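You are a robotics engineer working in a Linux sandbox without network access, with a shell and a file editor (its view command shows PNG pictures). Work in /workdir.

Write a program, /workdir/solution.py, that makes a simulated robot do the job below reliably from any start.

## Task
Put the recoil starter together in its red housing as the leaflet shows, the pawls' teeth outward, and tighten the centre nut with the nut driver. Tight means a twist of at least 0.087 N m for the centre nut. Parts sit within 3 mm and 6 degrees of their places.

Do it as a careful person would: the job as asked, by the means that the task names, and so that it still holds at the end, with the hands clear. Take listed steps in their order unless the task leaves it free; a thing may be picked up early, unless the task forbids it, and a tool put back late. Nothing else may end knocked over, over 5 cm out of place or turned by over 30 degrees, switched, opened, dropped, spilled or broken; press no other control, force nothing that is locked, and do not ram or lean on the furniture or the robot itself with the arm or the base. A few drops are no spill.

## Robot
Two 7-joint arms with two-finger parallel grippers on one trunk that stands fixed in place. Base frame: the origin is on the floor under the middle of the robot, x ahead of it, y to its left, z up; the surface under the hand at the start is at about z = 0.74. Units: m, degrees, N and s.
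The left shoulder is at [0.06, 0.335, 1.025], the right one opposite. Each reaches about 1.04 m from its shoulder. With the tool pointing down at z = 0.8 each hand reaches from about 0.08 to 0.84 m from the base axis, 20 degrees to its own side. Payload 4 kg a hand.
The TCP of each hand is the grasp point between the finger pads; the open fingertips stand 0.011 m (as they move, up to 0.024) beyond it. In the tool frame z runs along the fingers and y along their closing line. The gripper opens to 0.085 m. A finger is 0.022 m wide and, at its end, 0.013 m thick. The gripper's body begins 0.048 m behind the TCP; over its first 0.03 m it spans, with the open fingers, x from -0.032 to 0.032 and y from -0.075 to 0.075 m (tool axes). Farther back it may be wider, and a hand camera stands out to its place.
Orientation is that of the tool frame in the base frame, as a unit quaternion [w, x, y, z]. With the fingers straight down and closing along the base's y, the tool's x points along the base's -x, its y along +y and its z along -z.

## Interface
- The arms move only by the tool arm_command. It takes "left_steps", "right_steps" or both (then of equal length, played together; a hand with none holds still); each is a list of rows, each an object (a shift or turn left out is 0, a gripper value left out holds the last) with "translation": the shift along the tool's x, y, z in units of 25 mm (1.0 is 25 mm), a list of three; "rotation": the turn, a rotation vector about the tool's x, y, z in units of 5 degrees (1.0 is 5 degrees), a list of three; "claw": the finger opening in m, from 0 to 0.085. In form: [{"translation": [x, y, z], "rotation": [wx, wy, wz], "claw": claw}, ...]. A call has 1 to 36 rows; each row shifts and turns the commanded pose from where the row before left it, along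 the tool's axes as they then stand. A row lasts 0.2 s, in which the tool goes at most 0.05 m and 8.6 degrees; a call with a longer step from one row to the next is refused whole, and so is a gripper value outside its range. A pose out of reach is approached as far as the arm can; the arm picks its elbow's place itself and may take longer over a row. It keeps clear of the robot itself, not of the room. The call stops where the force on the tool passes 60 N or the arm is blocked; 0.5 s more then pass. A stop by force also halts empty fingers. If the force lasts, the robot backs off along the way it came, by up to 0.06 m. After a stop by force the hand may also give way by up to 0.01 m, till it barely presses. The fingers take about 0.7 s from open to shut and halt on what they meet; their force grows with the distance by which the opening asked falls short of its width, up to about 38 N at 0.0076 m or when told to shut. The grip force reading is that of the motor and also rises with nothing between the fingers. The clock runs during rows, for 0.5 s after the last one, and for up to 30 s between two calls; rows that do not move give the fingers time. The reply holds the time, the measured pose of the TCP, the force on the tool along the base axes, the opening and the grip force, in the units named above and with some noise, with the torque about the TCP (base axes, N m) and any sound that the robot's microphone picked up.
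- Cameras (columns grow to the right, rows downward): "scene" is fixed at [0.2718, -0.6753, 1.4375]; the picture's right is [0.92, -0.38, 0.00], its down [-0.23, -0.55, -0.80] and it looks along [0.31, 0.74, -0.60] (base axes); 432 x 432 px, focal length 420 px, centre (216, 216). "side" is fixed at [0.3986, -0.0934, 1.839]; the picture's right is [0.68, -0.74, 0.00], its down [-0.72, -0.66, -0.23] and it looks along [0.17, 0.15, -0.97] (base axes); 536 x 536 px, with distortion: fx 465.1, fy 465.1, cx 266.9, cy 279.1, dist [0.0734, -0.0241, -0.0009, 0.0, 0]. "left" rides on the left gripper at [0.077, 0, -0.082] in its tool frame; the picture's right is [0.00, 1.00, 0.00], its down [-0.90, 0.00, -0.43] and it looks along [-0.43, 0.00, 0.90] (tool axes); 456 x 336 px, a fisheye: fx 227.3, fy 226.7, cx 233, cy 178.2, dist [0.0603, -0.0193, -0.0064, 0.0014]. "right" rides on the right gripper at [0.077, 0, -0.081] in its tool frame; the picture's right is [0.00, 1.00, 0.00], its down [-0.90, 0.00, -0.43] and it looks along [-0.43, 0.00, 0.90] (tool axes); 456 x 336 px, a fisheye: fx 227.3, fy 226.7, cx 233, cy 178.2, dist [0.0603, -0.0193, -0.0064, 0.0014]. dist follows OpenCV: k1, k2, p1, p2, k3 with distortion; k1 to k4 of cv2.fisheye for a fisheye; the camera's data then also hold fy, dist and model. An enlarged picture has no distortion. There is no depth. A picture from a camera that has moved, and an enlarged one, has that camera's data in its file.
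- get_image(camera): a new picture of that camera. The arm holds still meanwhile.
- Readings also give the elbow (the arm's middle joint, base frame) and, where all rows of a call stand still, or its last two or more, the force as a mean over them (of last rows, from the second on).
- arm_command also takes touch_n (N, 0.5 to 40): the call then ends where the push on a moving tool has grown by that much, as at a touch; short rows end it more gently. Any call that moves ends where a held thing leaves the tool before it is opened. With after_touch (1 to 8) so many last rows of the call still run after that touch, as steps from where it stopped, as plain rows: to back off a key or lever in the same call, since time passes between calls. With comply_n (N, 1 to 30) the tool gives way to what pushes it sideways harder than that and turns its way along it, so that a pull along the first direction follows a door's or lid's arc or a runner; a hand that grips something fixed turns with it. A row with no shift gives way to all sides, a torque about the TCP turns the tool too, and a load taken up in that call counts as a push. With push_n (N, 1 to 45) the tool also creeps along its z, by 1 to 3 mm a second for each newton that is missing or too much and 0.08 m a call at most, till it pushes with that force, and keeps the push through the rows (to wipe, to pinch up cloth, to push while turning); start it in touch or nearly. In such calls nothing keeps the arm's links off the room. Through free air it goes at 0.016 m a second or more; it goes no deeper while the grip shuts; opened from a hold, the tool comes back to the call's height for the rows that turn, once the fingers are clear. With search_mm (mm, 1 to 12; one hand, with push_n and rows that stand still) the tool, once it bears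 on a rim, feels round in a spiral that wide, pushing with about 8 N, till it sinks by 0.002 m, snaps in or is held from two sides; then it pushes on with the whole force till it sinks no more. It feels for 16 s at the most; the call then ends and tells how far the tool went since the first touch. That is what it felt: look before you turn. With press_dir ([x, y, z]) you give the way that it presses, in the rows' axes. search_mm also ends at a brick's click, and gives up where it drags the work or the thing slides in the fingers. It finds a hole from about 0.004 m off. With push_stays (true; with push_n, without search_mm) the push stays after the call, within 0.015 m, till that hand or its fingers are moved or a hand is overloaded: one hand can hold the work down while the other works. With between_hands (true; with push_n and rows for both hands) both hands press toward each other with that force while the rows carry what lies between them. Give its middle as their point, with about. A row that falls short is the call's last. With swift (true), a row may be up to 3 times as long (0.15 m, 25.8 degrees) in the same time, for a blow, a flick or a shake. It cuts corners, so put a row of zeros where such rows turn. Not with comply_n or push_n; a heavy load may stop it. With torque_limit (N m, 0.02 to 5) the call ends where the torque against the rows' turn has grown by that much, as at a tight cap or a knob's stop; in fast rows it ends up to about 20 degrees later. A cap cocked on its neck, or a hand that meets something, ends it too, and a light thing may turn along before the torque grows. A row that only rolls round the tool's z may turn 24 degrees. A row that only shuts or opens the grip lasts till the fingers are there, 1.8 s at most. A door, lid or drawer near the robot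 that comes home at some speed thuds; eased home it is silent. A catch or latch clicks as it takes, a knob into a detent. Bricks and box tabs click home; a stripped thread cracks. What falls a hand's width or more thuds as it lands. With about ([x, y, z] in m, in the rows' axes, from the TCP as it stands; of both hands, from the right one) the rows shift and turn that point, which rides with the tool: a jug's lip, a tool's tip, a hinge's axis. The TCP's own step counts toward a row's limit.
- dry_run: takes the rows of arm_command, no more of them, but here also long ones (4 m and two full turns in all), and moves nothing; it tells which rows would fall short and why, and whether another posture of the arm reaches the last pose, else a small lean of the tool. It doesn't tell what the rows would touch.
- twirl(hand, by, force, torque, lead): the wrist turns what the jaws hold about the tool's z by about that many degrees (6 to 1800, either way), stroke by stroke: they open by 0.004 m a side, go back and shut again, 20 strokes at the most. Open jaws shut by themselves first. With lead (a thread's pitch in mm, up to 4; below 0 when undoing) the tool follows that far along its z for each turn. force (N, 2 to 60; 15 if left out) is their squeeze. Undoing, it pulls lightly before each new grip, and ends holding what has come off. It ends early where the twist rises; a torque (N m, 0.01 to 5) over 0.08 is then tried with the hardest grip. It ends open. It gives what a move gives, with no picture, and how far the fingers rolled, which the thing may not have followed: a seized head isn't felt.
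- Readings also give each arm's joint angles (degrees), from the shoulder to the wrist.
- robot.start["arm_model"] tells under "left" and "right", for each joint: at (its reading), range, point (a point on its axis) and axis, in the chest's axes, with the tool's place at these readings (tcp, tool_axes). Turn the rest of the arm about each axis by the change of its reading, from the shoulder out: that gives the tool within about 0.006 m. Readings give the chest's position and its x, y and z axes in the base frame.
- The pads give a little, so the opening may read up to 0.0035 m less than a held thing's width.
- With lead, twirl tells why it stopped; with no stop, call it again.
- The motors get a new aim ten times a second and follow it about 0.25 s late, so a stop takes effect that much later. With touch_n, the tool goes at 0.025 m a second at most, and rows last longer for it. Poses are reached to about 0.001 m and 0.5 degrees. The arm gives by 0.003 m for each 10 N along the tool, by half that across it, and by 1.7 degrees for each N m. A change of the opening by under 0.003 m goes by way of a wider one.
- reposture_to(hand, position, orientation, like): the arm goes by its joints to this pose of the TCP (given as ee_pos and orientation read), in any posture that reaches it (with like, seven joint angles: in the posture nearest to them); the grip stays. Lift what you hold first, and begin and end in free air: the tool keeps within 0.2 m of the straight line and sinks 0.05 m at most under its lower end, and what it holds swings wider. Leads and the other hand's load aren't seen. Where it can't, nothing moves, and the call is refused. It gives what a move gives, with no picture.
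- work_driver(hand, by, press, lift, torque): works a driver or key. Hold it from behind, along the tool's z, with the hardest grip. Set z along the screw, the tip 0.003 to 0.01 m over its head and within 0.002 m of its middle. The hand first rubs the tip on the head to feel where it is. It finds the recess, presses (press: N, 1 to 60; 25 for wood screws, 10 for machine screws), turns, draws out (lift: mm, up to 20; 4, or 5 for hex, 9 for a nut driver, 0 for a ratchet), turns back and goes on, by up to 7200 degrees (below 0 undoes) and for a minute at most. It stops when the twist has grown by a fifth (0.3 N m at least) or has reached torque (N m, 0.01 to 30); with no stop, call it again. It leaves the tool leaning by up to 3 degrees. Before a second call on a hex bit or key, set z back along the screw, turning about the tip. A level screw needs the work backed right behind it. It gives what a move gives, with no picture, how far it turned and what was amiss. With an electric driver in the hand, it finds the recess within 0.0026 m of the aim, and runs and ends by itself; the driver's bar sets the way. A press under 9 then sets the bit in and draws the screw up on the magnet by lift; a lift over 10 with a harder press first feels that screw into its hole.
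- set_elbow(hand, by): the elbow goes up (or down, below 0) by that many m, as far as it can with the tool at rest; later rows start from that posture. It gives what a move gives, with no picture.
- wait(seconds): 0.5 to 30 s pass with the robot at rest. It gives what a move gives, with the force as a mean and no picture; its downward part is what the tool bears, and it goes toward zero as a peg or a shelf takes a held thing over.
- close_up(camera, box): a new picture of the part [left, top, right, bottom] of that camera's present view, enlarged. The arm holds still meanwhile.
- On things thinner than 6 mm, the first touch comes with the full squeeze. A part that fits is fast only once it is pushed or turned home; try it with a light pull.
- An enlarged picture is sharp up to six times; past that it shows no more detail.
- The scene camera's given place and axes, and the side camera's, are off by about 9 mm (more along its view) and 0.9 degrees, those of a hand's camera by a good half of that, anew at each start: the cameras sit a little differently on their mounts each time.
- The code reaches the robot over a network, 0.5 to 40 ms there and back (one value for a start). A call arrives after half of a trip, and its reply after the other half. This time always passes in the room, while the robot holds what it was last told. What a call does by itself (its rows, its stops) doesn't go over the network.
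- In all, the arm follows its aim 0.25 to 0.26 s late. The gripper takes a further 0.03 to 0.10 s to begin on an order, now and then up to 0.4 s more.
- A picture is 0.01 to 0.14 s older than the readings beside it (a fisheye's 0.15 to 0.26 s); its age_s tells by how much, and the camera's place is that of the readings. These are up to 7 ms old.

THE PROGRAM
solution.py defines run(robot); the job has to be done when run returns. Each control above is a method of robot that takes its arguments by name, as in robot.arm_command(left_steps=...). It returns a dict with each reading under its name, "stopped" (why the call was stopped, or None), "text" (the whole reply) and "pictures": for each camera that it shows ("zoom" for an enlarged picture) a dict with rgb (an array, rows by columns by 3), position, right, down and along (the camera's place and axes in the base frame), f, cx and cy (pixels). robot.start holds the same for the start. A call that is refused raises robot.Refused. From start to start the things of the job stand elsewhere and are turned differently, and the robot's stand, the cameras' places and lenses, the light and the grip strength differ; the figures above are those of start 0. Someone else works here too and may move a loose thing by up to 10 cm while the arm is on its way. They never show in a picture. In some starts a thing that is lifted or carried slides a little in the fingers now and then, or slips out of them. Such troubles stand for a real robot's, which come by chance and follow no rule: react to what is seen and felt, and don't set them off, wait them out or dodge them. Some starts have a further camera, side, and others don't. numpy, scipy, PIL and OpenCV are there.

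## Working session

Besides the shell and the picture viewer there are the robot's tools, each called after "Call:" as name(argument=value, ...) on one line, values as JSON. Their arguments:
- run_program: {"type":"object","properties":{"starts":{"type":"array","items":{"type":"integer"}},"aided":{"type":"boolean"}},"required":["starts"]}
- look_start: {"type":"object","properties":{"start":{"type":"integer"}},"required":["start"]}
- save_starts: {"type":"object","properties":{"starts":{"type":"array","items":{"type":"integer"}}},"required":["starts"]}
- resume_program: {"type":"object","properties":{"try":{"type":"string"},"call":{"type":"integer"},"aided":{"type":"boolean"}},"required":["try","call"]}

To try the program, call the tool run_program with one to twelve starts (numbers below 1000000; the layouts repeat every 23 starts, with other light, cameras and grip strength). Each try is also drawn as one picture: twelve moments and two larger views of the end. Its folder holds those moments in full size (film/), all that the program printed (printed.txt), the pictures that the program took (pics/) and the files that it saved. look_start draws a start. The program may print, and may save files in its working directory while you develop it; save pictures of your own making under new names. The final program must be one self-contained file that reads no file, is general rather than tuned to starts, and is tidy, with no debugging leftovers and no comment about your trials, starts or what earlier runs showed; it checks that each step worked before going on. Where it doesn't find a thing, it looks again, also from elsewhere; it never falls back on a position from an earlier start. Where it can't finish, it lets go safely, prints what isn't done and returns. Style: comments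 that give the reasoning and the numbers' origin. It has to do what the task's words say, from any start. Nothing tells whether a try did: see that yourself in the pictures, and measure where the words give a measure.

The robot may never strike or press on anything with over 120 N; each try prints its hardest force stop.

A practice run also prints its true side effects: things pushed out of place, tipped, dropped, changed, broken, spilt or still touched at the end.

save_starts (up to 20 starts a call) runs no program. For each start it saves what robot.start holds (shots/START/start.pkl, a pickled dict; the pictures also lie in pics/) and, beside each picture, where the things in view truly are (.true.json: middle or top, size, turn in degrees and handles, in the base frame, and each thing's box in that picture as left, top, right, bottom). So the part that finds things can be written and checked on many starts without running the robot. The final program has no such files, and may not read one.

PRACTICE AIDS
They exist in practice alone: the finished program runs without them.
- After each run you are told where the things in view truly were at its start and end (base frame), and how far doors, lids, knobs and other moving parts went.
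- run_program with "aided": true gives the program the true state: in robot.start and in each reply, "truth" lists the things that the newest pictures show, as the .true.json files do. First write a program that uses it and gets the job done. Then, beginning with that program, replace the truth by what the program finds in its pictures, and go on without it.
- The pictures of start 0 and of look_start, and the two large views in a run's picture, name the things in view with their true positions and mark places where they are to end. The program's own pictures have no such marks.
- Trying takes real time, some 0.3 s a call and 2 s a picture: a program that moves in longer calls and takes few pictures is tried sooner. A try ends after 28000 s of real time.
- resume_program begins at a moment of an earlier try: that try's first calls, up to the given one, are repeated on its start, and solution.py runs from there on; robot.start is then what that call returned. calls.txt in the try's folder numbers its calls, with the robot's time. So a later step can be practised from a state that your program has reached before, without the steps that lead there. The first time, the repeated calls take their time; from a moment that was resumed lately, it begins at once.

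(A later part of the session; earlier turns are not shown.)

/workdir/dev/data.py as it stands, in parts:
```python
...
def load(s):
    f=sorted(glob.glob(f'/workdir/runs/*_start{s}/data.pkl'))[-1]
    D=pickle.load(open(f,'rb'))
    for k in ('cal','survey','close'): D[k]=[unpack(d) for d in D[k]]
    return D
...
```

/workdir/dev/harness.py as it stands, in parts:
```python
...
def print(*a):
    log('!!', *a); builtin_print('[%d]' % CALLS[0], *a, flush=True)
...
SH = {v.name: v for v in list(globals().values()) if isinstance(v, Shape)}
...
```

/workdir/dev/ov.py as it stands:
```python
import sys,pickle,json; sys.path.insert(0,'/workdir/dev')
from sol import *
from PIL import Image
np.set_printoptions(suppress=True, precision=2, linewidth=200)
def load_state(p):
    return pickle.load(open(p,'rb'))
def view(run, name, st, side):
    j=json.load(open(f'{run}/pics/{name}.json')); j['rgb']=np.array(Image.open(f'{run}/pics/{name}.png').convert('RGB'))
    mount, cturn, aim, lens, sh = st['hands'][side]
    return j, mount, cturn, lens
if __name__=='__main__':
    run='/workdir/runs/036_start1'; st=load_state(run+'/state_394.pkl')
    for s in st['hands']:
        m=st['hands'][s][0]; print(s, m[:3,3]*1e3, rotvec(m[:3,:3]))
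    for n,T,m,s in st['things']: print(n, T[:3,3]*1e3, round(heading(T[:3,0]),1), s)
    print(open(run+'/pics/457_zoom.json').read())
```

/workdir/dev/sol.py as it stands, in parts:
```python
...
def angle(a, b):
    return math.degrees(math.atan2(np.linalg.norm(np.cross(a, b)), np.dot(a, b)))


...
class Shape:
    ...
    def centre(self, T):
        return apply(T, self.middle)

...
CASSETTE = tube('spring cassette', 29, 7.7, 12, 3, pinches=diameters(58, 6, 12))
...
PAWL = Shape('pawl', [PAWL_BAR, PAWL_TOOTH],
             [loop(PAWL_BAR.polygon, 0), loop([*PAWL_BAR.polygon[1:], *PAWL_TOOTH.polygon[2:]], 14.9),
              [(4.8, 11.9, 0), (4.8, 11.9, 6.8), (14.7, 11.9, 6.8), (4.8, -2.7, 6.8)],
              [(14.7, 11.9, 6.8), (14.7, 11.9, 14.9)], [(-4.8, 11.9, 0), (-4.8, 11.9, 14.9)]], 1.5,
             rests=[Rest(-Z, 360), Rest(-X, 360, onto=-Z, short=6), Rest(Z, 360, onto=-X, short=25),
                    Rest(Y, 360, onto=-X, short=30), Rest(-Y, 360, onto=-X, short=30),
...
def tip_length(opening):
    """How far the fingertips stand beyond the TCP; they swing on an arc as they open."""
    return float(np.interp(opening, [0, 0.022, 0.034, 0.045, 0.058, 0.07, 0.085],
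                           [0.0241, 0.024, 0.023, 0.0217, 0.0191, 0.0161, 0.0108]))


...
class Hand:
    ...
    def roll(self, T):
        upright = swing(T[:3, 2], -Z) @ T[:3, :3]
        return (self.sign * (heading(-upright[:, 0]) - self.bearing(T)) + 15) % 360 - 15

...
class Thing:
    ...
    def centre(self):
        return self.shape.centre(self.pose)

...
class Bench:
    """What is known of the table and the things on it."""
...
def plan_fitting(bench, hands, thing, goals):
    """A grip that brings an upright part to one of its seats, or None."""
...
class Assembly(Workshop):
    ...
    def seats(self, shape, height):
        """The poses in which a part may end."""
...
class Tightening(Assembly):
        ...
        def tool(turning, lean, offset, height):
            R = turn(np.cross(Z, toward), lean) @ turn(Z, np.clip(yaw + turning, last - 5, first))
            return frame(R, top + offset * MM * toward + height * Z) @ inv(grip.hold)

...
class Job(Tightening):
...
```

Call:
run_program(starts=[2,3], aided=true)

```text
start 2: the program ran to its end; ended at 731 s after 415 calls; force stops 0; side effects: none; picture: runs/038_start2/film.png
truly, at the start (base frame, m): spring cassette middle [0.749, 0.238, 0.746], turned 89.0 degrees; blue thrust washer middle [0.629, -0.198, 0.766], turned -96.0 degrees; rope reel middle [0.602, 0.272, 0.755], turned 72.0 degrees; orange pawl middle [0.59, 0.092, 0.763], turned -125.0 degrees; orange pawl middle [0.434, -0.092, 0.747], turned -168.0 degrees; friction spring middle [0.439, -0.353, 0.746], turned -167.0 degrees; guide plate middle [0.743, -0.228, 0.746], turned 169.0 degrees; steel washer middle [0.623, -0.258, 0.765], turned -96.0 degrees; centre nut middle [0.597, -0.081, 0.742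], turned 160.0 degrees; starter parts holder middle [0.573, -0.253, 0.752], turned -96.0 degrees
truly, at the end (base frame, m): spring cassette middle [0.555, 0.05, 0.762], turned 75.0 degrees; blue thrust washer middle [0.555, 0.05, 0.77], turned -75.0 degrees; rope reel middle [0.555, 0.051, 0.788], turned 92.0 degrees; orange pawl middle [0.554, 0.082, 0.805], turned 92.0 degrees; orange pawl middle [0.556, 0.019, 0.805], turned -88.0 degrees; friction spring middle [0.554, 0.05, 0.809], turned -168.0 degrees; guide plate middle [0.555, 0.05, 0.821], turned -158.0 degrees; steel washer middle [0.555, 0.05, 0.828], turned -51.0 degrees; centre nut middle [0.555, 0.05, 0.835], turned 171.0 degrees; starter parts holder middle [0.573, -0.253, 0.752], turned -96.0 degrees
[115] Trying again, as the left hand stopped in row 7 (left hand): the held thing left the tool; the commanded pose is now the measured one.
[142] Trying again, as the left hand stopped in row 7 (left hand): the held thing left the tool; the commanded pose is now the measured one.
[345] Trying again, as the right hand fell short.
[352] Trying again, as the right hand fell short.
[359] Trying again, as the right hand fell short.
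[366] Trying again, as the right hand fell short.
[373] Trying again, as the right hand fell short.
[380] Trying again, as the right hand fell short.
[387] Trying again, as the right hand fell short.
[394] Trying again, as the right hand fell short.
[397] Trying again, as the right hand fell short.
[404] Trying again, as the right hand fell short.
[411] Trying again, as the right hand fell short.
[411] Gave up, as it failed again and again. Not done: running the nut down, trials, setting the reel ahead, tightening the nut, lining the reel up.

start 3: the program ran to its end; ended at 1244 s after 698 calls; force stops 0; side effects: none; picture: runs/038_start3/film.png
truly, at the start (base frame, m): spring cassette middle [0.829, 0.249, 0.746], turned 29.0 degrees; blue thrust washer middle [0.63, -0.24, 0.766], turned -110.0 degrees; rope reel middle [0.543, 0.356, 0.755], turned -128.0 degrees; orange pawl middle [0.653, 0.075, 0.759], turned -80.0 degrees; orange pawl middle [0.425, -0.066, 0.747], turned 161.0 degrees; friction spring middle [0.535, -0.063, 0.762], turned -161.0 degrees; guide plate middle [0.746, -0.29, 0.746], turned -112.0 degrees; steel washer middle [0.609, -0.296, 0.765], turned -110.0 degrees; starter parts holder middle [0.562, -0.279, 0.752], turned -110.0 degrees; nut driver middle [0.712, 0.078, 0.755], turned -95.0 degrees
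truly, at the end (base frame, m): spring cassette middle [0.554, 0.0, 0.762], turned 3.0 degrees; blue thrust washer middle [0.555, -0.001, 0.77], turned -95.0 degrees; rope reel middle [0.556, 0.0, 0.788], turned -92.0 degrees; orange pawl middle [0.557, 0.032, 0.805], turned 89.0 degrees; orange pawl middle [0.555, -0.032, 0.805], turned -92.0 degrees; friction spring middle [0.556, 0.0, 0.808], turned -82.0 degrees; guide plate middle [0.556, 0.0, 0.82], turned -99.0 degrees; steel washer middle [0.555, -0.001, 0.827], turned -96.0 degrees; centre nut middle [0.555, 0.0, 0.831], turned 133.0 degrees; starter parts holder middle [0.562, -0.279, 0.752], turned -110.0 degrees
[694] The starter is assembled and its nut is tight.
```

```bash
cd /workdir; grep -n "sight\|hook\|RESULT\|try\|stroke\|reel \|!!\|CHECK\|corner\|\] *True\|False" runs/038_start3/log.txt | sed -n '/CHECKPOINT 4/,$p' | cut -c1-200 | sed 's/^[0-9]*://'
```

```text
[305 735] CHECKPOINT 4 cpu 163
[324 771] sight 0.71 [0.69, 0.63] [0.0, 0.49] tip [ 2.24 -0.81 -1.13] nut [ 0.17 -0.31 -7.51] 25 neck [-0.15  0.48 15.04] 0.0274 
[324 771] corner change -3.5
[332 782]   hook [ 1.1  0.4 -0.9] [ 1.3  0.  -0.7] [ 0.3  1.2 -0.8] [-0.6 -0.4 -1.1] [-0.8 -0.8 -1. ]
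[332 782] RESULT A False 25
[338 785] sight 0.69 [0.69, 0.65] [0.0, 0.52] tip [-0.03  1.82  0.2 ] nut [ 0.16 -0.18 -7.28] 27 neck [-0.31  0.35 14.94] 0.0274 
[338 785] corner change 1.2
[346 797]   hook [ 2.3 -0.2 -1.2] [ 1.6 -0.5 -1.4] [ 0.8  0.7 -1.1] [ 0.  -0.4 -1.2] [-0.5 -0.4 -4.3]
[346 797] RESULT B True 27
[348 801] stroke 11 -8 -8 None [-0.6 -0.4  3. ] [-0.01, -0.05, -0.01]
[350 805] stroke -4 46 46 None [-0.8 -0.1  0. ] [0.1, 0.11, 0.01]
[351 806] stroke 46 31 31 None [0.6 3.6 1.6] [0.35, 0.02, 0.05]
[358 810] sight 0.67 [0.68, 0.64] [0.0, 0.49] tip [ 2.81 -0.57 -0.15] nut [-0.04 -0.05 -7.64] 43 neck [-0.21  0.58 15.15] 0.0274 
[358 810] corner change 12.1
[366 822]   hook [ 1.2 -0.7 -0.3] [ 0.8 -0.3 -0.4] [ 0.5  0.3 -0.8] [-0.3  1.4 -2.6] [-0.7 -0.3 -5. ]
[366 822] RESULT A True 43
[368 824] stroke 34 8 8 None [ 2.   1.4 -2.8] [0.16, -0.31, 0.02]
[370 827] stroke 12 38 39 None [-0.9 -1.4  2.4] [0.02, 0.11, -0.01]
[371 828] stroke 38 24 24 None [ 1.1 -0.2 -3.1] [0.04, -0.06, 0.0]
[378 832] sight 0.7 [0.64, 0.65] [0.0, 0.54] tip [1.3  0.43 0.21] nut [-0.06 -0.12 -7.38] 36 neck [-0.26  0.53 14.81] 0.0269 
[378 832] corner change 11.8
[386 845]   hook [ 2.5 -0.4 -0.8] [ 1.  -0.3 -1. ] [ 0.8  0.1 -1.1] [ 0.1  0.3 -1.1] [-0.5 -0.8 -4.7]
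[386 845] RESULT B True 36
[388 848] stroke 21 1 1 None [ 1.7  2.5 -5.3] [0.31, -0.31, 0.04]
[390 850] stroke 5 34 34 None [-1.4  0.5  5.9] [0.04, 0.07, 0.05]
[391 852] stroke 34 19 19 None [ 0.  -0.1  4.1] [0.05, -0.14, -0.05]
[398 855] sight 0.72 [0.59, 0.67] [0.26, 0.54] tip [2.19 1.15 0.45] nut [-0.07  0.7  -8.27] 7 neck [-0.37 -0.22 14.1 ] 0.0266 
[398 855] corner change -11.9
[405 866]   hook [ 1.9 -0.6  0.4] [ 1.1 -0.   0.4] [-0.2  0.5 -0.7] [-0.3  0.8 -4. ]
[405 866] RESULT A True 7
[407 868] stroke 1 -20 -20 None [ 2.7  2.5 -3.1] [0.3, -0.35, 0.07]
[409 872] stroke -16 34 33 None [0.5 0.4 0.3] [0.11, 0.08, 0.02]
[410 873] stroke 34 18 18 None [ 0.8  1.3 -4.1] [0.27, 0.11, 0.08]
[417 876] sight 0.74 [0.61, 0.64] [0.39, 0.53] tip [-0.85  1.11 -0.14] nut [ 0.12  0.74 -8.28] 24 neck [-0.31 -0.45 14.33] 0.0265 
[417 876] corner change 5.2
[425 888]   hook [ 1.4 -0.5 -0. ] [ 1.5 -0.4 -0.3] [ 0.9 -0.4 -0.3] [ 0.3  0.3 -2.4] [-0.2 -0.6 -3.3]
[425 888] RESULT B True 24
[427 891] stroke 8 -12 -11 None [ 2.4  2.9 -4.4] [0.37, -0.37, 0.02]
[429 895] stroke -8 49 49 None [-0.6 -0.9  0.5] [0.11, 0.33, 0.06]
[430 896] stroke 49 34 34 None [-1.1  1.  -2.4] [0.02, -0.11, -0.07]
[437 899] sight 0.67 [0.61, 0.69] [0.49, 0.49] tip [-0.44  0.87  0.02] nut [-0.12 -0.11 -7.26] 46 neck [ 0.03 -0.62 13.64] 0.0262 
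[437 899] corner change 11.6
[445 911]   hook [ 1.3 -0.2 -0.7] [ 1.2 -0.2 -0.7] [ 1.1 -0.4 -1.2] [ 0.3  0.3 -2.7] [ 0.3  0.2 -5.4]
[445 911] RESULT A True 46
[447 913] stroke 36 11 11 None [ 1.2  2.7 -3.5] [0.41, -0.11, 0.13]
[449 915] stroke 15 51 51 None [-2.6  2.7  1.2] [0.48, 0.42, 0.06]
[450 916] stroke 51 36 36 None [-1.5  2.3 -3.8] [0.17, 0.23, 0.01]
[457 920] sight 0.68 [0.6, 0.71] [0.45, 0.45] tip [0.73 1.11 0.25] nut [-0.12 -0.17 -7.26] 47 neck [-0.27 -0.1  13.64] 0.0266 
[457 920] corner change 10.3
[465 931]   hook [ 1.4 -0.5 -1.2] [ 2.1 -0.3 -1.1] [ 1.1 -0.4 -1. ] [ 0.9  0.  -1.6] [ 0.9 -0.2 -5. ]
[465 931] RESULT B True 47
[467 934] stroke 31 12 12 None [ 0.7  3.1 -3.6] [0.57, -0.13, 0.06]
[469 936] stroke 15 45 45 None [0.4 1.7 1.4] [0.27, 0.03, 0.04]
[470 938] stroke 45 30 30 None [1.6 1.  4.9] [0.16, -0.24, -0.01]
[477 941] sight 0.68 [0.59, 0.64] [0.45, 0.52] tip [ 2.05 -0.52  0.17] nut [ 0.06  0.55 -8.13] 16 neck [-0.68  0.02 14.08] 0.0266 
[477 941] corner change -14.1
[484 951]   hook [ 1.7 -0.3 -0.4] [ 1.5 -0.7 -0.2] [ 0.1 -0.2 -2.7] [ 0.3 -0.1 -4.6]
[484 951] RESULT A True 16
[486 954] stroke 11 -19 -19 None [ 3.1  2.5 -2.7] [0.47, -0.43, 0.09]
[488 958] stroke -15 48 48 None [-2.8  1.   1.8] [0.14, 0.41, 0.05]
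[489 959] stroke 48 33 33 None [-2.4  1.3 -4.8] [-0.01, 0.32, 0.05]
[496 962] sight 0.7 [0.62, 0.67] [0.4, 0.47] tip [ 0.1  -0.11  0.34] nut [-0.13  0.2  -7.65] 39 neck [-0.97 -0.27 13.92] 0.026 
[496 962] corner change 6.2
[503 972]   hook [ 1.3 -0.7 -1. ] [ 1.5 -0.3 -0.8] [ 1.2 -0.7 -1. ] [-0.1  0.6 -3.1]
[503 972] RESULT B True 39
[505 976] stroke 37 3 4 None [ 0.3  1.3 -3.1] [0.2, -0.19, 0.07]
[507 979] stroke 7 44 44 None [ 0.5 -0.1  4. ] [0.11, -0.09, -0.05]
[508 980] stroke 44 29 29 None [0.4 0.7 3.2] [0.18, 0.04, 0.05]
[515 983] sight 0.69 [0.58, 0.64] [0.54, 0.49] tip [ 0.69 -0.18  0.37] nut [-0.06  0.65 -7.96] 7 neck [-0.86 -0.45 12.96] 0.0262 
[515 983] corner change -22.6
[521 992]   hook [ 0.4 -0.6 -0.7] [ 0.4 -0.4 -0.8] [ 0.3 -0.  -3.7]
[521 992] RESULT A True 7
[523 997] stroke 9 -20 -20 None [ 2.7  1.  -1.6] [0.12, -0.39, 0.04]
[525 1001] stroke -16 52 52 None [-1.1 -0.6  1.6] [-0.03, 0.2, 0.04]
[526 1002] stroke 52 37 37 None [-0.8  1.5 -4.6] [0.19, 0.26, 0.11]
[533 1005] sight 0.66 [0.64, 0.67] [0.57, 0.5] tip [-1.36 -0.95  0.18] nut [-0.1   0.2  -7.51] 42 neck [-0.97 -0.52 12.82] 0.0259 
[533 1005] corner change 5.5
[540 1014]   hook [ 2.2 -0.3 -0.7] [ 1.9 -0.6 -0.8] [ 1.  -0.2 -1. ] [-0.5  0.4 -3.6]
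[540 1014] RESULT B True 42
[542 1018] stroke 40 7 7 None [ 2.   0.6 -0.9] [0.04, -0.12, 0.01]
[544 1021] stroke 11 50 49 None [-1.3  0.5  1.6] [0.03, 0.28, 0.02]
[545 1022] stroke 50 34 34 None [-0.4  0.8 -3.4] [0.23, 0.11, 0.06]
[553 1041] CHECKPOINT 3 cpu 176
[557 1048] reel 0.83 -2.8 [([0.556, 0.0, 0.788], -93.0, 0)]
[568 1065] reel 0.83 3.1 [([0.556, 0.0, 0.788], -87.0, 0)]
[568 1065] CHECKPOINT 2 cpu 180
[590 1102] sight 0.69 [0.62, 0.69] [0.0, 0.52] tip [ 2.84 -0.91 -0.38] nut [-0.01 -0.05 -7.17] 44 neck [-0.87  0.7  16.56] 0.0277 
[595 1108]   hook [ 1.1 -0.4 -1.6] [ 0.6 -0.3 -3.7]
[595 1108] try True 44 twist 0 change 1
[597 1116] stroke 56 -20 -20 None [ 0.1 -1.5 -3.2] [-0.24, 0.04, 0.01]
[600 1118]     False [(-116.0, 0.828), (-86.0, 0.826), (-90.0, 0.814), (-88.0, 0.773)]
[605 1122] sight 0.69 [0.62, 0.68] [0.0, 0.56] tip [ 0.47  1.8  -0.18] nut [ 0.06 -0.46 -7.21] 36 neck [-0.72  0.79 16.68] 0.0277 
[614 1135]   hook [ 0.9 -0.5 -0.3] [ 1.6  0.4 -0.2] [-0.7 -0.3 -0. ] [-1.1  0.7 -0.9] [-1.6 -0.5 -0.7] [ 0.6  0.2 -1.1]
[614 1135] try False 44 twist -8 change -8
[616 1136]     False [(-116.0, 0.828), (-86.0, 0.826), (-90.0, 0.814), (-88.0, 0.773)]
[621 1138] sight 0.71 [0.66, 0.67] [0.0, 0.49] tip [-0.31  0.25  0.36] nut [ 0.08 -0.33 -7.63] 37 neck [-0.63  0.77 15.64] 0.0277 
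[630 1150]   hook [ 1.4  0.4 -1. ] [ 1.   0.1 -1.6] [ 0.9  0.1 -1.6] [-0.8  1.7 -0.8] [-0.5 -0.9 -0.8] [-1.4  0.  -0.9]
[630 1150] try False 25 twist 12 change 0
[632 1151]     False [(-126.0, 0.828), (-88.0, 0.826), (-92.0, 0.814), (-89.0, 0.773)]
[637 1153] sight 0.7 [0.64, 0.66] [0.0, 0.54] tip [0.64 2.05 0.2 ] nut [ 0.22 -0.24 -7.77] 23 neck [-0.35 -0.   14.68] 0.027 
[646 1167]   hook [ 2.2 -0.5 -0.8] [ 1.2 -0.1 -0.7] [ 0.5  1.3 -0.5] [-0.6  1.1 -0.5] [-1.2 -0.9 -0.6] [-1.4 -0.3 -2.6]
[646 1167] try False 51 twist -28 change -14
[648 1168]     False [(-126.0, 0.828), (-88.0, 0.826), (-92.0, 0.814), (-89.0, 0.773)]
[653 1170] sight 0.7 [0.65, 0.71] [0.0, 0.5] tip [ 0.58  1.96 -0.04] nut [ 0.19 -0.21 -7.79] 22 neck [-0.8  -0.09 15.75] 0.027 
[660 1179]   hook [ 1.6 -0.2 -1.2] [ 1.5 -0.3 -1.3] [-0.2  0.6 -1.4] [-0.2  0.6 -4.6]
[660 1179] try True 30 twist -8 change -1
[662 1184] stroke 28 -20 -20 None [-0.4 -1.6 -2.6] [-0.21, 0.01, 0.04]
[665 1186]     False [(-173.0, 0.828), (-92.0, 0.826), (-95.0, 0.814), (-90.0, 0.773)]
[670 1191] sight 0.67 [0.64, 0.69] [0.0, 0.5] tip [-0.44  1.93  0.28] nut [ 0.07 -0.32 -7.64] 38 neck [-1.05  0.05 15.62] 0.027 
[677 1200]   hook [ 1.4 -0.2 -1.2] [ 1.2 -0.5 -1.4] [ 0.4  0.1 -1.2] [-0.8  0.9 -4.6]
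[677 1200] try True 44 twist -6 change 2
[679 1205] stroke 41 -15 -20 stopped in row 9 (left hand): the torque grew by t [-0.4  0.8 -0.1] [0.04, 0.04, -0.05]
[681 1207] stroke -11 -19 -20 stopped in row 2 (left hand): the torque grew by t [-1.1 -0.3  0.6] [0.02, 0.03, 0.11]
[684 1209]     True [(133.0, 0.828), (-96.0, 0.826), (-99.0, 0.814), (-92.0, 0.773)]
[690 1228] CHECKPOINT 1 cpu 187
[694 1236] reel 0.84 -1.7 [([0.556, 0.0, 0.788], -92.0, 0)]
[694 1236] CHECKPOINT 0 cpu 190
[694 1236] !! The starter is assembled and its nut is tight.
```

```bash
cd /workdir && sed -n '/CHECKPOINT 12/,$p' runs/038_start2/log.txt | cut -c1-230 | head -120
```

```text
[182 372] CHECKPOINT 12 cpu 161
[185 381] hover blue washer 0.95 [ 0.31 -0.49  0.  ]
[189 385] grip blue washer [-0.65  0.22  0.47] 0.0
[191 389] inhand blue washer 0.84 [-0.07 -0.06  0.47] [ 0.14 -0.26 -0.  ] [0.5552, 0.0501, 0.8457] [([0.555, 0.05, 0.846], -76.0, 1)]
[197 397] insert blue washer [0. 0.] 1.0 0.6 [0.8, 0.3, 0.9] [-0.33 -0.14]
[203 403] seat blue washer 0.91 [-0.12  0.18 -0.12] 2.8 0.2 [([0.555, 0.05, 0.77], -75.0, 0)]
[203 403] CHECKPOINT 11 cpu 163
[206 410] hover rope reel 0.85 [-0.13 -0.61 -0.01]
[210 415] grip rope reel [ 0.07 -0.54  0.01] 0.4
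[212 418] inhand rope reel 0.83 [-0.17  0.1   0.07] [ 0.04  0.23 -0.24] [0.5558, 0.05, 0.8589] [([0.556, 0.05, 0.859], 92.0, 0)]
[218 426] insert rope reel [0. 0.] 0.0 0.0 [-0.4  0.5 -1. ] [0.56 0.1 ]
[224 435] seat rope reel 0.89 [0.18 0.57 0.11] 0.2 -0.0 [([0.555, 0.051, 0.788], 92.0, 0)]
[224 435] CHECKPOINT 10 cpu 164
[226 438] hover pawl 0.9 [-0.1  -0.12 -0.  ]
[230 443] grip pawl [ 0.5  -0.56  0.23] 0.1
[232 448] inhand pawl 0.78 [-0.22  0.05  0.93] [0.06 0.65 0.13] [0.5564, 0.0197, 0.8179] [([0.446, 0.21, 0.747], -60.0, 0), ([0.556, 0.02, 0.818], -88.0, 0)]
[236 451] insert pawl [0. 0.] 0.5 0.0 [0.6, -0.4, 1.0] [0.15 0.53]
[242 460] seat pawl 0.85 [-0.47  1.01  1.41] 2.2 0.1 [([0.446, 0.21, 0.747], -60.0, 0), ([0.557, 0.019, 0.805], -88.0, 0)]
[242 460] CHECKPOINT 9 cpu 165
[246 465] inspect pawl 0.9 [0.4455, 0.2105, 0.7475] 0
[248 474] hover pawl 0.91 [-0.1  -0.11 -0.  ]
[252 479] grip pawl [0.81 0.05 0.13] 0.3
[254 485] inhand pawl 0.79 [-0.17  0.08  0.41] [ 0.1  -1.89  0.47] [0.554, 0.0823, 0.8184] [([0.554, 0.082, 0.819], 91.0, 0), ([0.557, 0.019, 0.805], -88.0, 0)]
[258 488] insert pawl [0. 0.] 0.8 0.0 [ 0.4 -0.3  0.5] [0.23 0.02]
[265 501] seat pawl 0.8 [ 0.43 -0.11 -0.09] 1.1 -0.0 [([0.554, 0.082, 0.805], 92.0, 0), ([0.556, 0.019, 0.805], -88.0, 0)]
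[265 501] CHECKPOINT 8 cpu 170
[268 508] hover friction spring 0.86 [-0.01 -0.26  0.  ]
[272 512] grip friction spring [0.11 1.04 0.77] 0.2
[274 516] inhand friction spring 0.74 [ 0.15 -0.03  0.53] [ 0.09 -1.33 -0.02] [0.555, 0.0491, 0.8502] [([0.555, 0.05, 0.85], -168.0, 0)]
[280 522] insert friction spring [0. 0.] 0.1 0.0 [0.1 0.7 0.6] [-0.11 -0.29]
[286 531] seat friction spring 0.91 [-0.62  0.14  0.66] 0.4 0.3 [([0.554, 0.05, 0.809], -168.0, 0)]
[286 531] CHECKPOINT 7 cpu 171
[288 535] hover guide plate 0.93 [-0.1   0.18  0.  ]
[292 539] grip guide plate [-0.27  0.41 -0.12] -0.2
[294 543] inhand guide plate 0.84 [-0.15 -0.09 -0.4 ] [ 0.07  0.95 -0.22] [0.557, 0.0498, 0.85] [([0.557, 0.05, 0.85], -158.0, 1)]
[299 548] insert guide plate [0. 0.] 0.6 0.0 [-1.5  0.7 -0.2] [ 0.05 -0.23]
[305 555] seat guide plate 0.94 [ 0.11 -0.31 -0.29] 0.5 -0.5 [([0.555, 0.05, 0.821], -158.0, 0)]
[305 555] CHECKPOINT 6 cpu 173
[307 559] hover steel washer 0.91 [ 0.88  0.96 -0.  ]
[311 562] grip steel washer [-0.26  0.66  0.88] 0.6
[313 566] inhand steel washer 0.79 [-0.11 -0.02 -0.49] [-0.01 -0.11  0.01] [0.5547, 0.0491, 0.8446] [([0.554, 0.049, 0.845], -53.0, 0)]
[317 569] insert steel washer [0. 0.] 1.9 1.9 [-0.2 -0.1  1.2] [0.65 0.52]
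[323 575] seat steel washer 0.97 [ 0.35  0.52 -0.59] 1.9 -0.1 [([0.555, 0.05, 0.828], -51.0, 0)]
[323 575] CHECKPOINT 5 cpu 174
[325 581] hover centre nut 0.74 [-0.13 -0.19 -0.  ]
[329 585] grip centre nut [ 0.74  0.33 -0.42] 0.3
[331 588] inhand centre nut 0.73 [ 0.05 -0.08 -0.59] [-0.05 -0.15  0.13] [0.5551, 0.0499, 0.8463] [([0.555, 0.05, 0.846], 169.0, 0)]
[335 591] insert centre nut [0. 0.] -1.0 0.0 [ 0.9  1.2 -1.6] [-0.14  0.23]
[336 592]   stop arm_command stopped in row 1 (right hand): the force on the tool changed
[337 638] twirl 2 {'fingers rolled': 720.0, 'strokes': 5} [-0.56  0.26 21.48]
[344 647] nut 0.73 [ 0.16  0.24 -4.1 ] 21.8325 [([0.555, 0.05, 0.835], 171.0, 0)]
[345 649] !! Trying again, as the right hand fell short.
[351 655] nut 0.73 [-0.21  0.04 -3.25] 20.7985 [([0.555, 0.05, 0.835], 171.0, 0)]
[352 657] !! Trying again, as the right hand fell short.
[358 662] nut 0.75 [ 0.06  0.2  -4.08] 21.2724 [([0.555, 0.05, 0.835], 171.0, 0)]
[359 665] !! Trying again, as the right hand fell short.
[365 670] nut 0.74 [-0.11  0.04 -3.73] 22.482 [([0.555, 0.05, 0.835], 171.0, 0)]
[366 673] !! Trying again, as the right hand fell short.
[372 678] nut 0.73 [-0.21  0.09 -3.4 ] 21.3216 [([0.555, 0.05, 0.835], 171.0, 0)]
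[373 681] !! Trying again, as the right hand fell short.
[379 686] nut 0.74 [-0.17  0.09 -3.54] 21.7762 [([0.555, 0.05, 0.835], 171.0, 0)]
[380 689] !! Trying again, as the right hand fell short.
[386 694] nut 0.73 [ 0.09  0.27 -4.15] 21.7254 [([0.555, 0.05, 0.835], 171.0, 0)]
[387 697] !! Trying again, as the right hand fell short.
[393 703] nut 0.74 [ 0.11  0.26 -4.13] 21.7617 [([0.555, 0.05, 0.835], 171.0, 0)]
[394 706] !! Trying again, as the right hand fell short.
[397 709] !! Trying again, as the right hand fell short.
[403 714] nut 0.75 [ 0.07  0.18 -4.07] 21.6756 [([0.555, 0.05, 0.835], 171.0, 0)]
[404 716] !! Trying again, as the right hand fell short.
[410 722] nut 0.74 [ 0.23  0.18 -4.71] 22.1163 [([0.555, 0.05, 0.835], 171.0, 0)]
[411 725] !! Trying again, as the right hand fell short.
[411 725] !! Gave up, as it failed again and again. Not done: running the nut down, trials, setting the reel ahead, tightening the nut, lining the reel up.
```

```bash
cd /workdir && sed -n '1,/CHECKPOINT 12/p' runs/038_start2/log.txt | cut -c1-200 | sed -n 1,75p; sed -n 335,348p runs/038_start2/calls.txt
```

```text
[21 45] CHECKPOINT 14 cpu 6
[57 91] inspect rope reel 0.9 [0.6023, 0.2721, 0.7549] 0
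[62 106] inspect guide plate 0.96 [0.7433, -0.2279, 0.746] 0
[67 116] inspect spring cassette 0.9 [0.7489, 0.2382, 0.746] 0
[72 136] inspect blue washer 0.94 [0.6292, -0.1978, 0.7665] 0
[76 145] inspect steel washer 0.93 [0.623, -0.2587, 0.7647] 0
[80 180] inspect pawl 0.86 [0.4341, -0.092, 0.7475] 0
[85 218] inspect pawl 0.91 [0.5901, 0.092, 0.7635] 0
[90 242] inspect friction spring 0.9 [0.4392, -0.353, 0.746] 0
[94 255] inspect centre nut 0.73 [0.5969, -0.081, 0.7424] 0
[94 255] stock 
      housing [0.555, 0.05, 0.788] rest 0
      leaflet [0.986, 0.052, 0.831] rest 0
      holder [0.573, -0.252, 0.752] rest 0
      rope reel [0.602, 0.272, 0.755] rest 0
      guide plate [0.743, -0.228, 0.746] rest 0
      spring cassette [0.749, 0.238, 0.746] rest 0
      nut driver [0.75, 0.076, 0.754] rest 0
      blue washer [0.629, -0.198, 0.766] rest 0
      steel washer [0.623, -0.259, 0.765] rest 0
      pawl [0.434, -0.092, 0.747] rest 0
      pawl [0.59, 0.092, 0.763] rest 0
      friction spring [0.439, -0.353, 0.746] rest 0
      centre nut [0.597, -0.081, 0.742] rest 0
[94 255] CHECKPOINT 13 cpu 148
[94 255] relocate pawl False right [0.4426, 0.2141, 0.74]
[96 262] hover pawl 0.89 [-0.08 -0.33 -0.  ]
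[100 267] grip pawl [ 0.44  0.44 -0.27] 0.3
[102 271] inhand pawl 0.88 [-0.56  0.12 -0.33] [ 0.11 -2.69 -0.02] [0.4449, 0.2101, 0.7622] [([0.445, 0.21, 0.761], -60.0, 0), ([0.434, -0.092, 0.747], -168.0, 0)]
[104 274]   stop arm_command stopped in row 4 (right hand): the force on the tool changed
[110 288] hover spring cassette 0.89 [0.03 0.22 0.  ]
[114 292] grip spring cassette [0.38 0.18 0.28] -1.6
[115 294]   stop arm_command stopped in row 7 (left hand): the held thing left the tool; the commanded pose is now the measured one
[115 294] !! Trying again, as the left hand stopped in row 7 (left hand): the held thing left the tool; the commanded pose is now the measured one.
[121 300] inspect spring cassette 0.08 [0.6833, 0.1536, 0.746] 0
[135 313] inspect spring cassette 0.91 [0.75, 0.238, 0.746] 0
[137 319] hover spring cassette 0.9 [ 0.09 -0.41 -0.  ]
[141 323] grip spring cassette [-0.17  0.23 -0.32] -2.1
[142 325]   stop arm_command stopped in row 7 (left hand): the held thing left the tool; the commanded pose is now the measured one
[142 325] !! Trying again, as the left hand stopped in row 7 (left hand): the held thing left the tool; the commanded pose is now the measured one.
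[148 331] inspect spring cassette -0.01 [0.6635, 0.1373, 0.7588] 0
[162 344] inspect spring cassette 0.9 [0.7481, 0.2436, 0.746] 0
[164 349] hover spring cassette 0.89 [-0.34 -0.19  0.  ]
[168 354] grip spring cassette [ 0.97  0.14 -0.42] -1.7
[170 357] inhand spring cassette 0.67 [-0.49  0.1   0.97] [ 0.06 -0.06  0.05] [0.5547, 0.0503, 0.8492] [([0.555, 0.05, 0.849], 73.0, 1)]
[176 365] insert spring cassette [0. 0.] 9.9 11.0 [ 0.4  0.4 -0.7] [-0.05 -0.58]
[182 372] seat spring cassette 0.95 [ 0.2  -0.09 -0.11] 0.5 -0.8 [([0.555, 0.05, 0.762], 75.0, 0)]
[182 372] CHECKPOINT 12 cpu 161
335 590.9 s arm_command
336 591.9 s arm_command
337 637.7 s twirl
338 639.0 s arm_command
339 639.7 s arm_command
340 641.0 s arm_command
341 644.7 s arm_command
342 644.8 s close_up
343 646.7 s arm_command
344 646.7 s close_up
345 649.3 s arm_command
346 650.0 s arm_command
347 650.8 s arm_command
348 652.7 s arm_command
```

View /workdir/runs/038_start2/film.png

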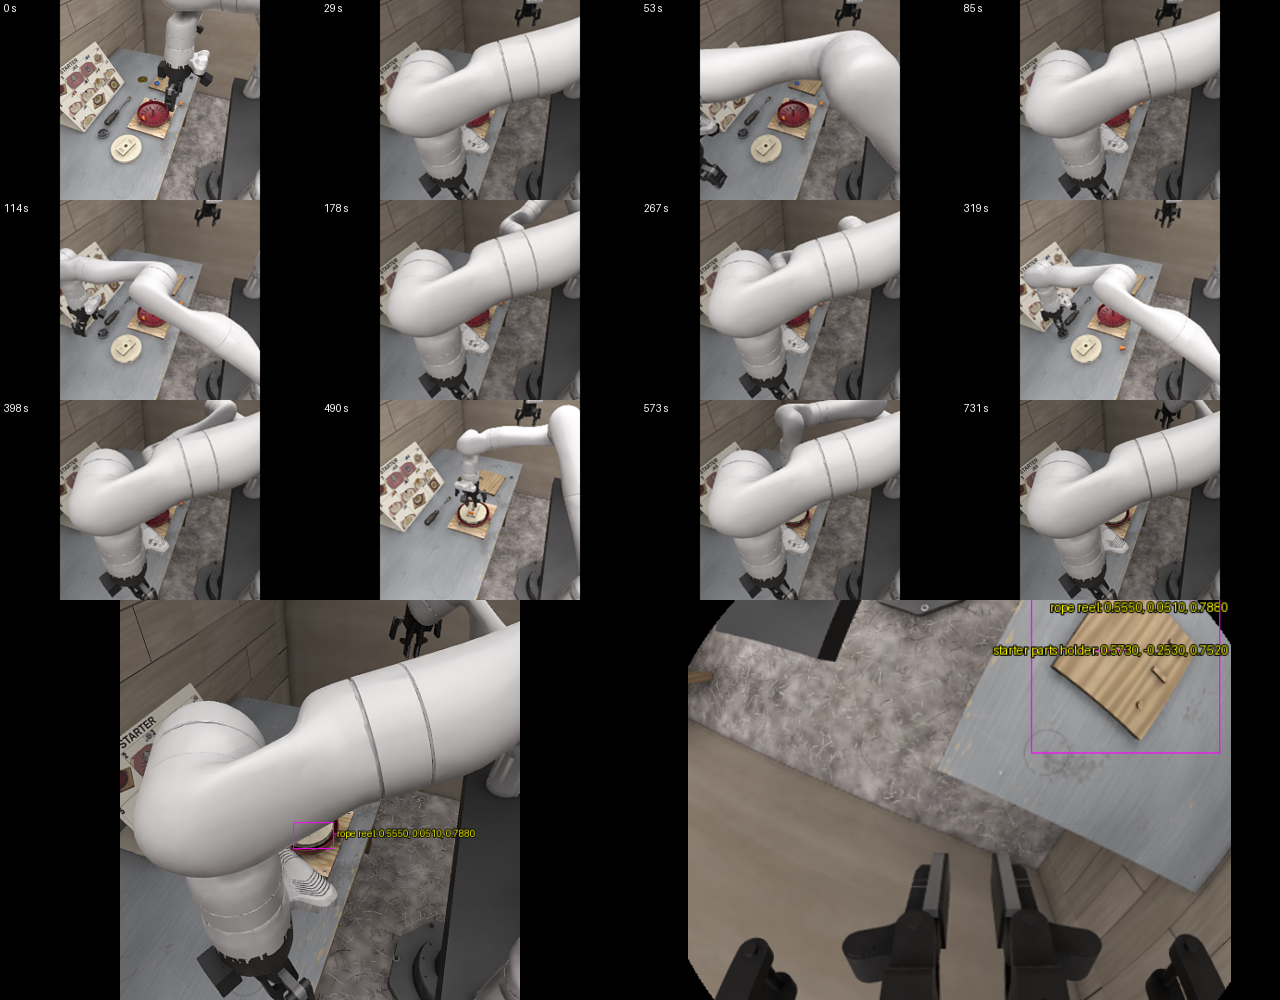

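```bash
cd /workdir && python3 - <<'EOF'
import pickle, numpy as np
s=pickle.load(open('shots/2/start.pkl','rb'))
for side in ('left','right'):
    m=s['arm_model'][side]; print(side, {k:(np.round(v[-1],2) if k in('axis','range','at') else None) for k,v in m.items() if k in ('axis','range','at')}, np.round(m['tool_axes'],2).tolist())
    print(np.round(m['range']).tolist())
EOF
grep -h "grip spring cass\|grip blue\|grip guide" runs/03[68]*/log.txt | cut -c1-80
cd dev; cat > t2.py <<'EOF'
from ov import *
import types
def mkjob(start, state):
    s0=pickle.load(open(f'/workdir/shots/{start}/start.pkl','rb')); st=load_state(state)
    job=Job(types.SimpleNamespace(start=s0)); SH={v.name:v for v in globals().values() if isinstance(v,Shape)}
    job.bench=Bench(st['things'][0][1])
    for n,T,m,s in st['things'][1:]:
        t=Thing(SH[n],T); t.measured,t.seated=m,s; job.bench.things.append(t)
    return job
if __name__=='__main__':
    job=mkjob(2,'/workdir/runs/038_start2/state_94.pkl')
    job.bench.things=[t for t in job.bench.things if not(t.shape is PAWL and t.centre[1]>0)]
    c=[t for t in job.bench.things if t.shape is CASSETTE][0]
    g=plan_fitting(job.bench,job.hands,c,job.seats(CASSETTE,16))
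    print(g.hand.side, angle(g.tool[:3,2],-Z), CASSETTE.centre(g.hold)*1e3, tip_length(.058), g.drop, g.hand.roll(g.tool))
EOF
OMP_NUM_THREADS=1 python3 t2.py
```

```text
left {'at': np.float64(160.03), 'range': array([-175.,  175.]), 'axis': array([-0.,  0., -1.])} [[-1.0, 0.0, 0.0], [0.0, 1.0, 0.0], [-0.0, 0.0, -1.0]]
[[-175.0, 175.0], [-126.0, 126.0], [-175.0, 175.0], [2.0, 145.0], [-175.0, 175.0], [-117.0, 117.0], [-175.0, 175.0]]
right {'at': np.float64(144.95), 'range': array([-175.,  175.]), 'axis': array([-0., -0.,  1.])} [[-1.0, 0.0, -0.0], [0.0, 1.0, 0.0], [0.0, 0.0, -1.0]]
[[-175.0, 175.0], [-126.0, 126.0], [-175.0, 175.0], [2.0, 145.0], [-175.0, 175.0], [-117.0, 117.0], [-175.0, 175.0]]
[120 319] grip spring cassette [-0.12 -0.58  0.64] -0.2
[140 346] grip blue washer [ 0.98  0.55 -0.87] -1.0
[259 530] grip guide plate [0.76 0.12 0.34] -0.4
[116 308] grip spring cassette [ 0.07 -0.47  0.56] -0.5
[136 335] grip blue washer [-0.01  0.68  0.14] -1.3
[325 642] grip guide plate [ 0.02 -0.02  0.45] 0.5
[109 286] grip spring cassette [ 0.52 -0.46  0.62] -1.0
[130 317] grip blue washer [-0.18 -1.38  1.  ] 0.4
[250 497] grip guide plate [0.4655, -0.6801, 0.7176] 0.3
[114 292] grip spring cassette [0.38 0.18 0.28] -1.6
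[141 323] grip spring cassette [-0.17  0.23 -0.32] -2.1
[168 354] grip spring cassette [ 0.97  0.14 -0.42] -1.7
[189 385] grip blue washer [-0.65  0.22  0.47] 0.0
[292 539] grip guide plate [-0.27  0.41 -0.12] -0.2
[115 296] grip spring cassette [ 0.2  -0.93 -0.9 ] 0.0
[136 327] grip blue washer [ 0.68  0.02 -0.26] -0.3
[239 476] grip guide plate [-0.01  0.19  0.35] 0.4
left 0.0 [ 0.02  0.02 17.1 ] 0.0191 0.011 55.677713741306974
```

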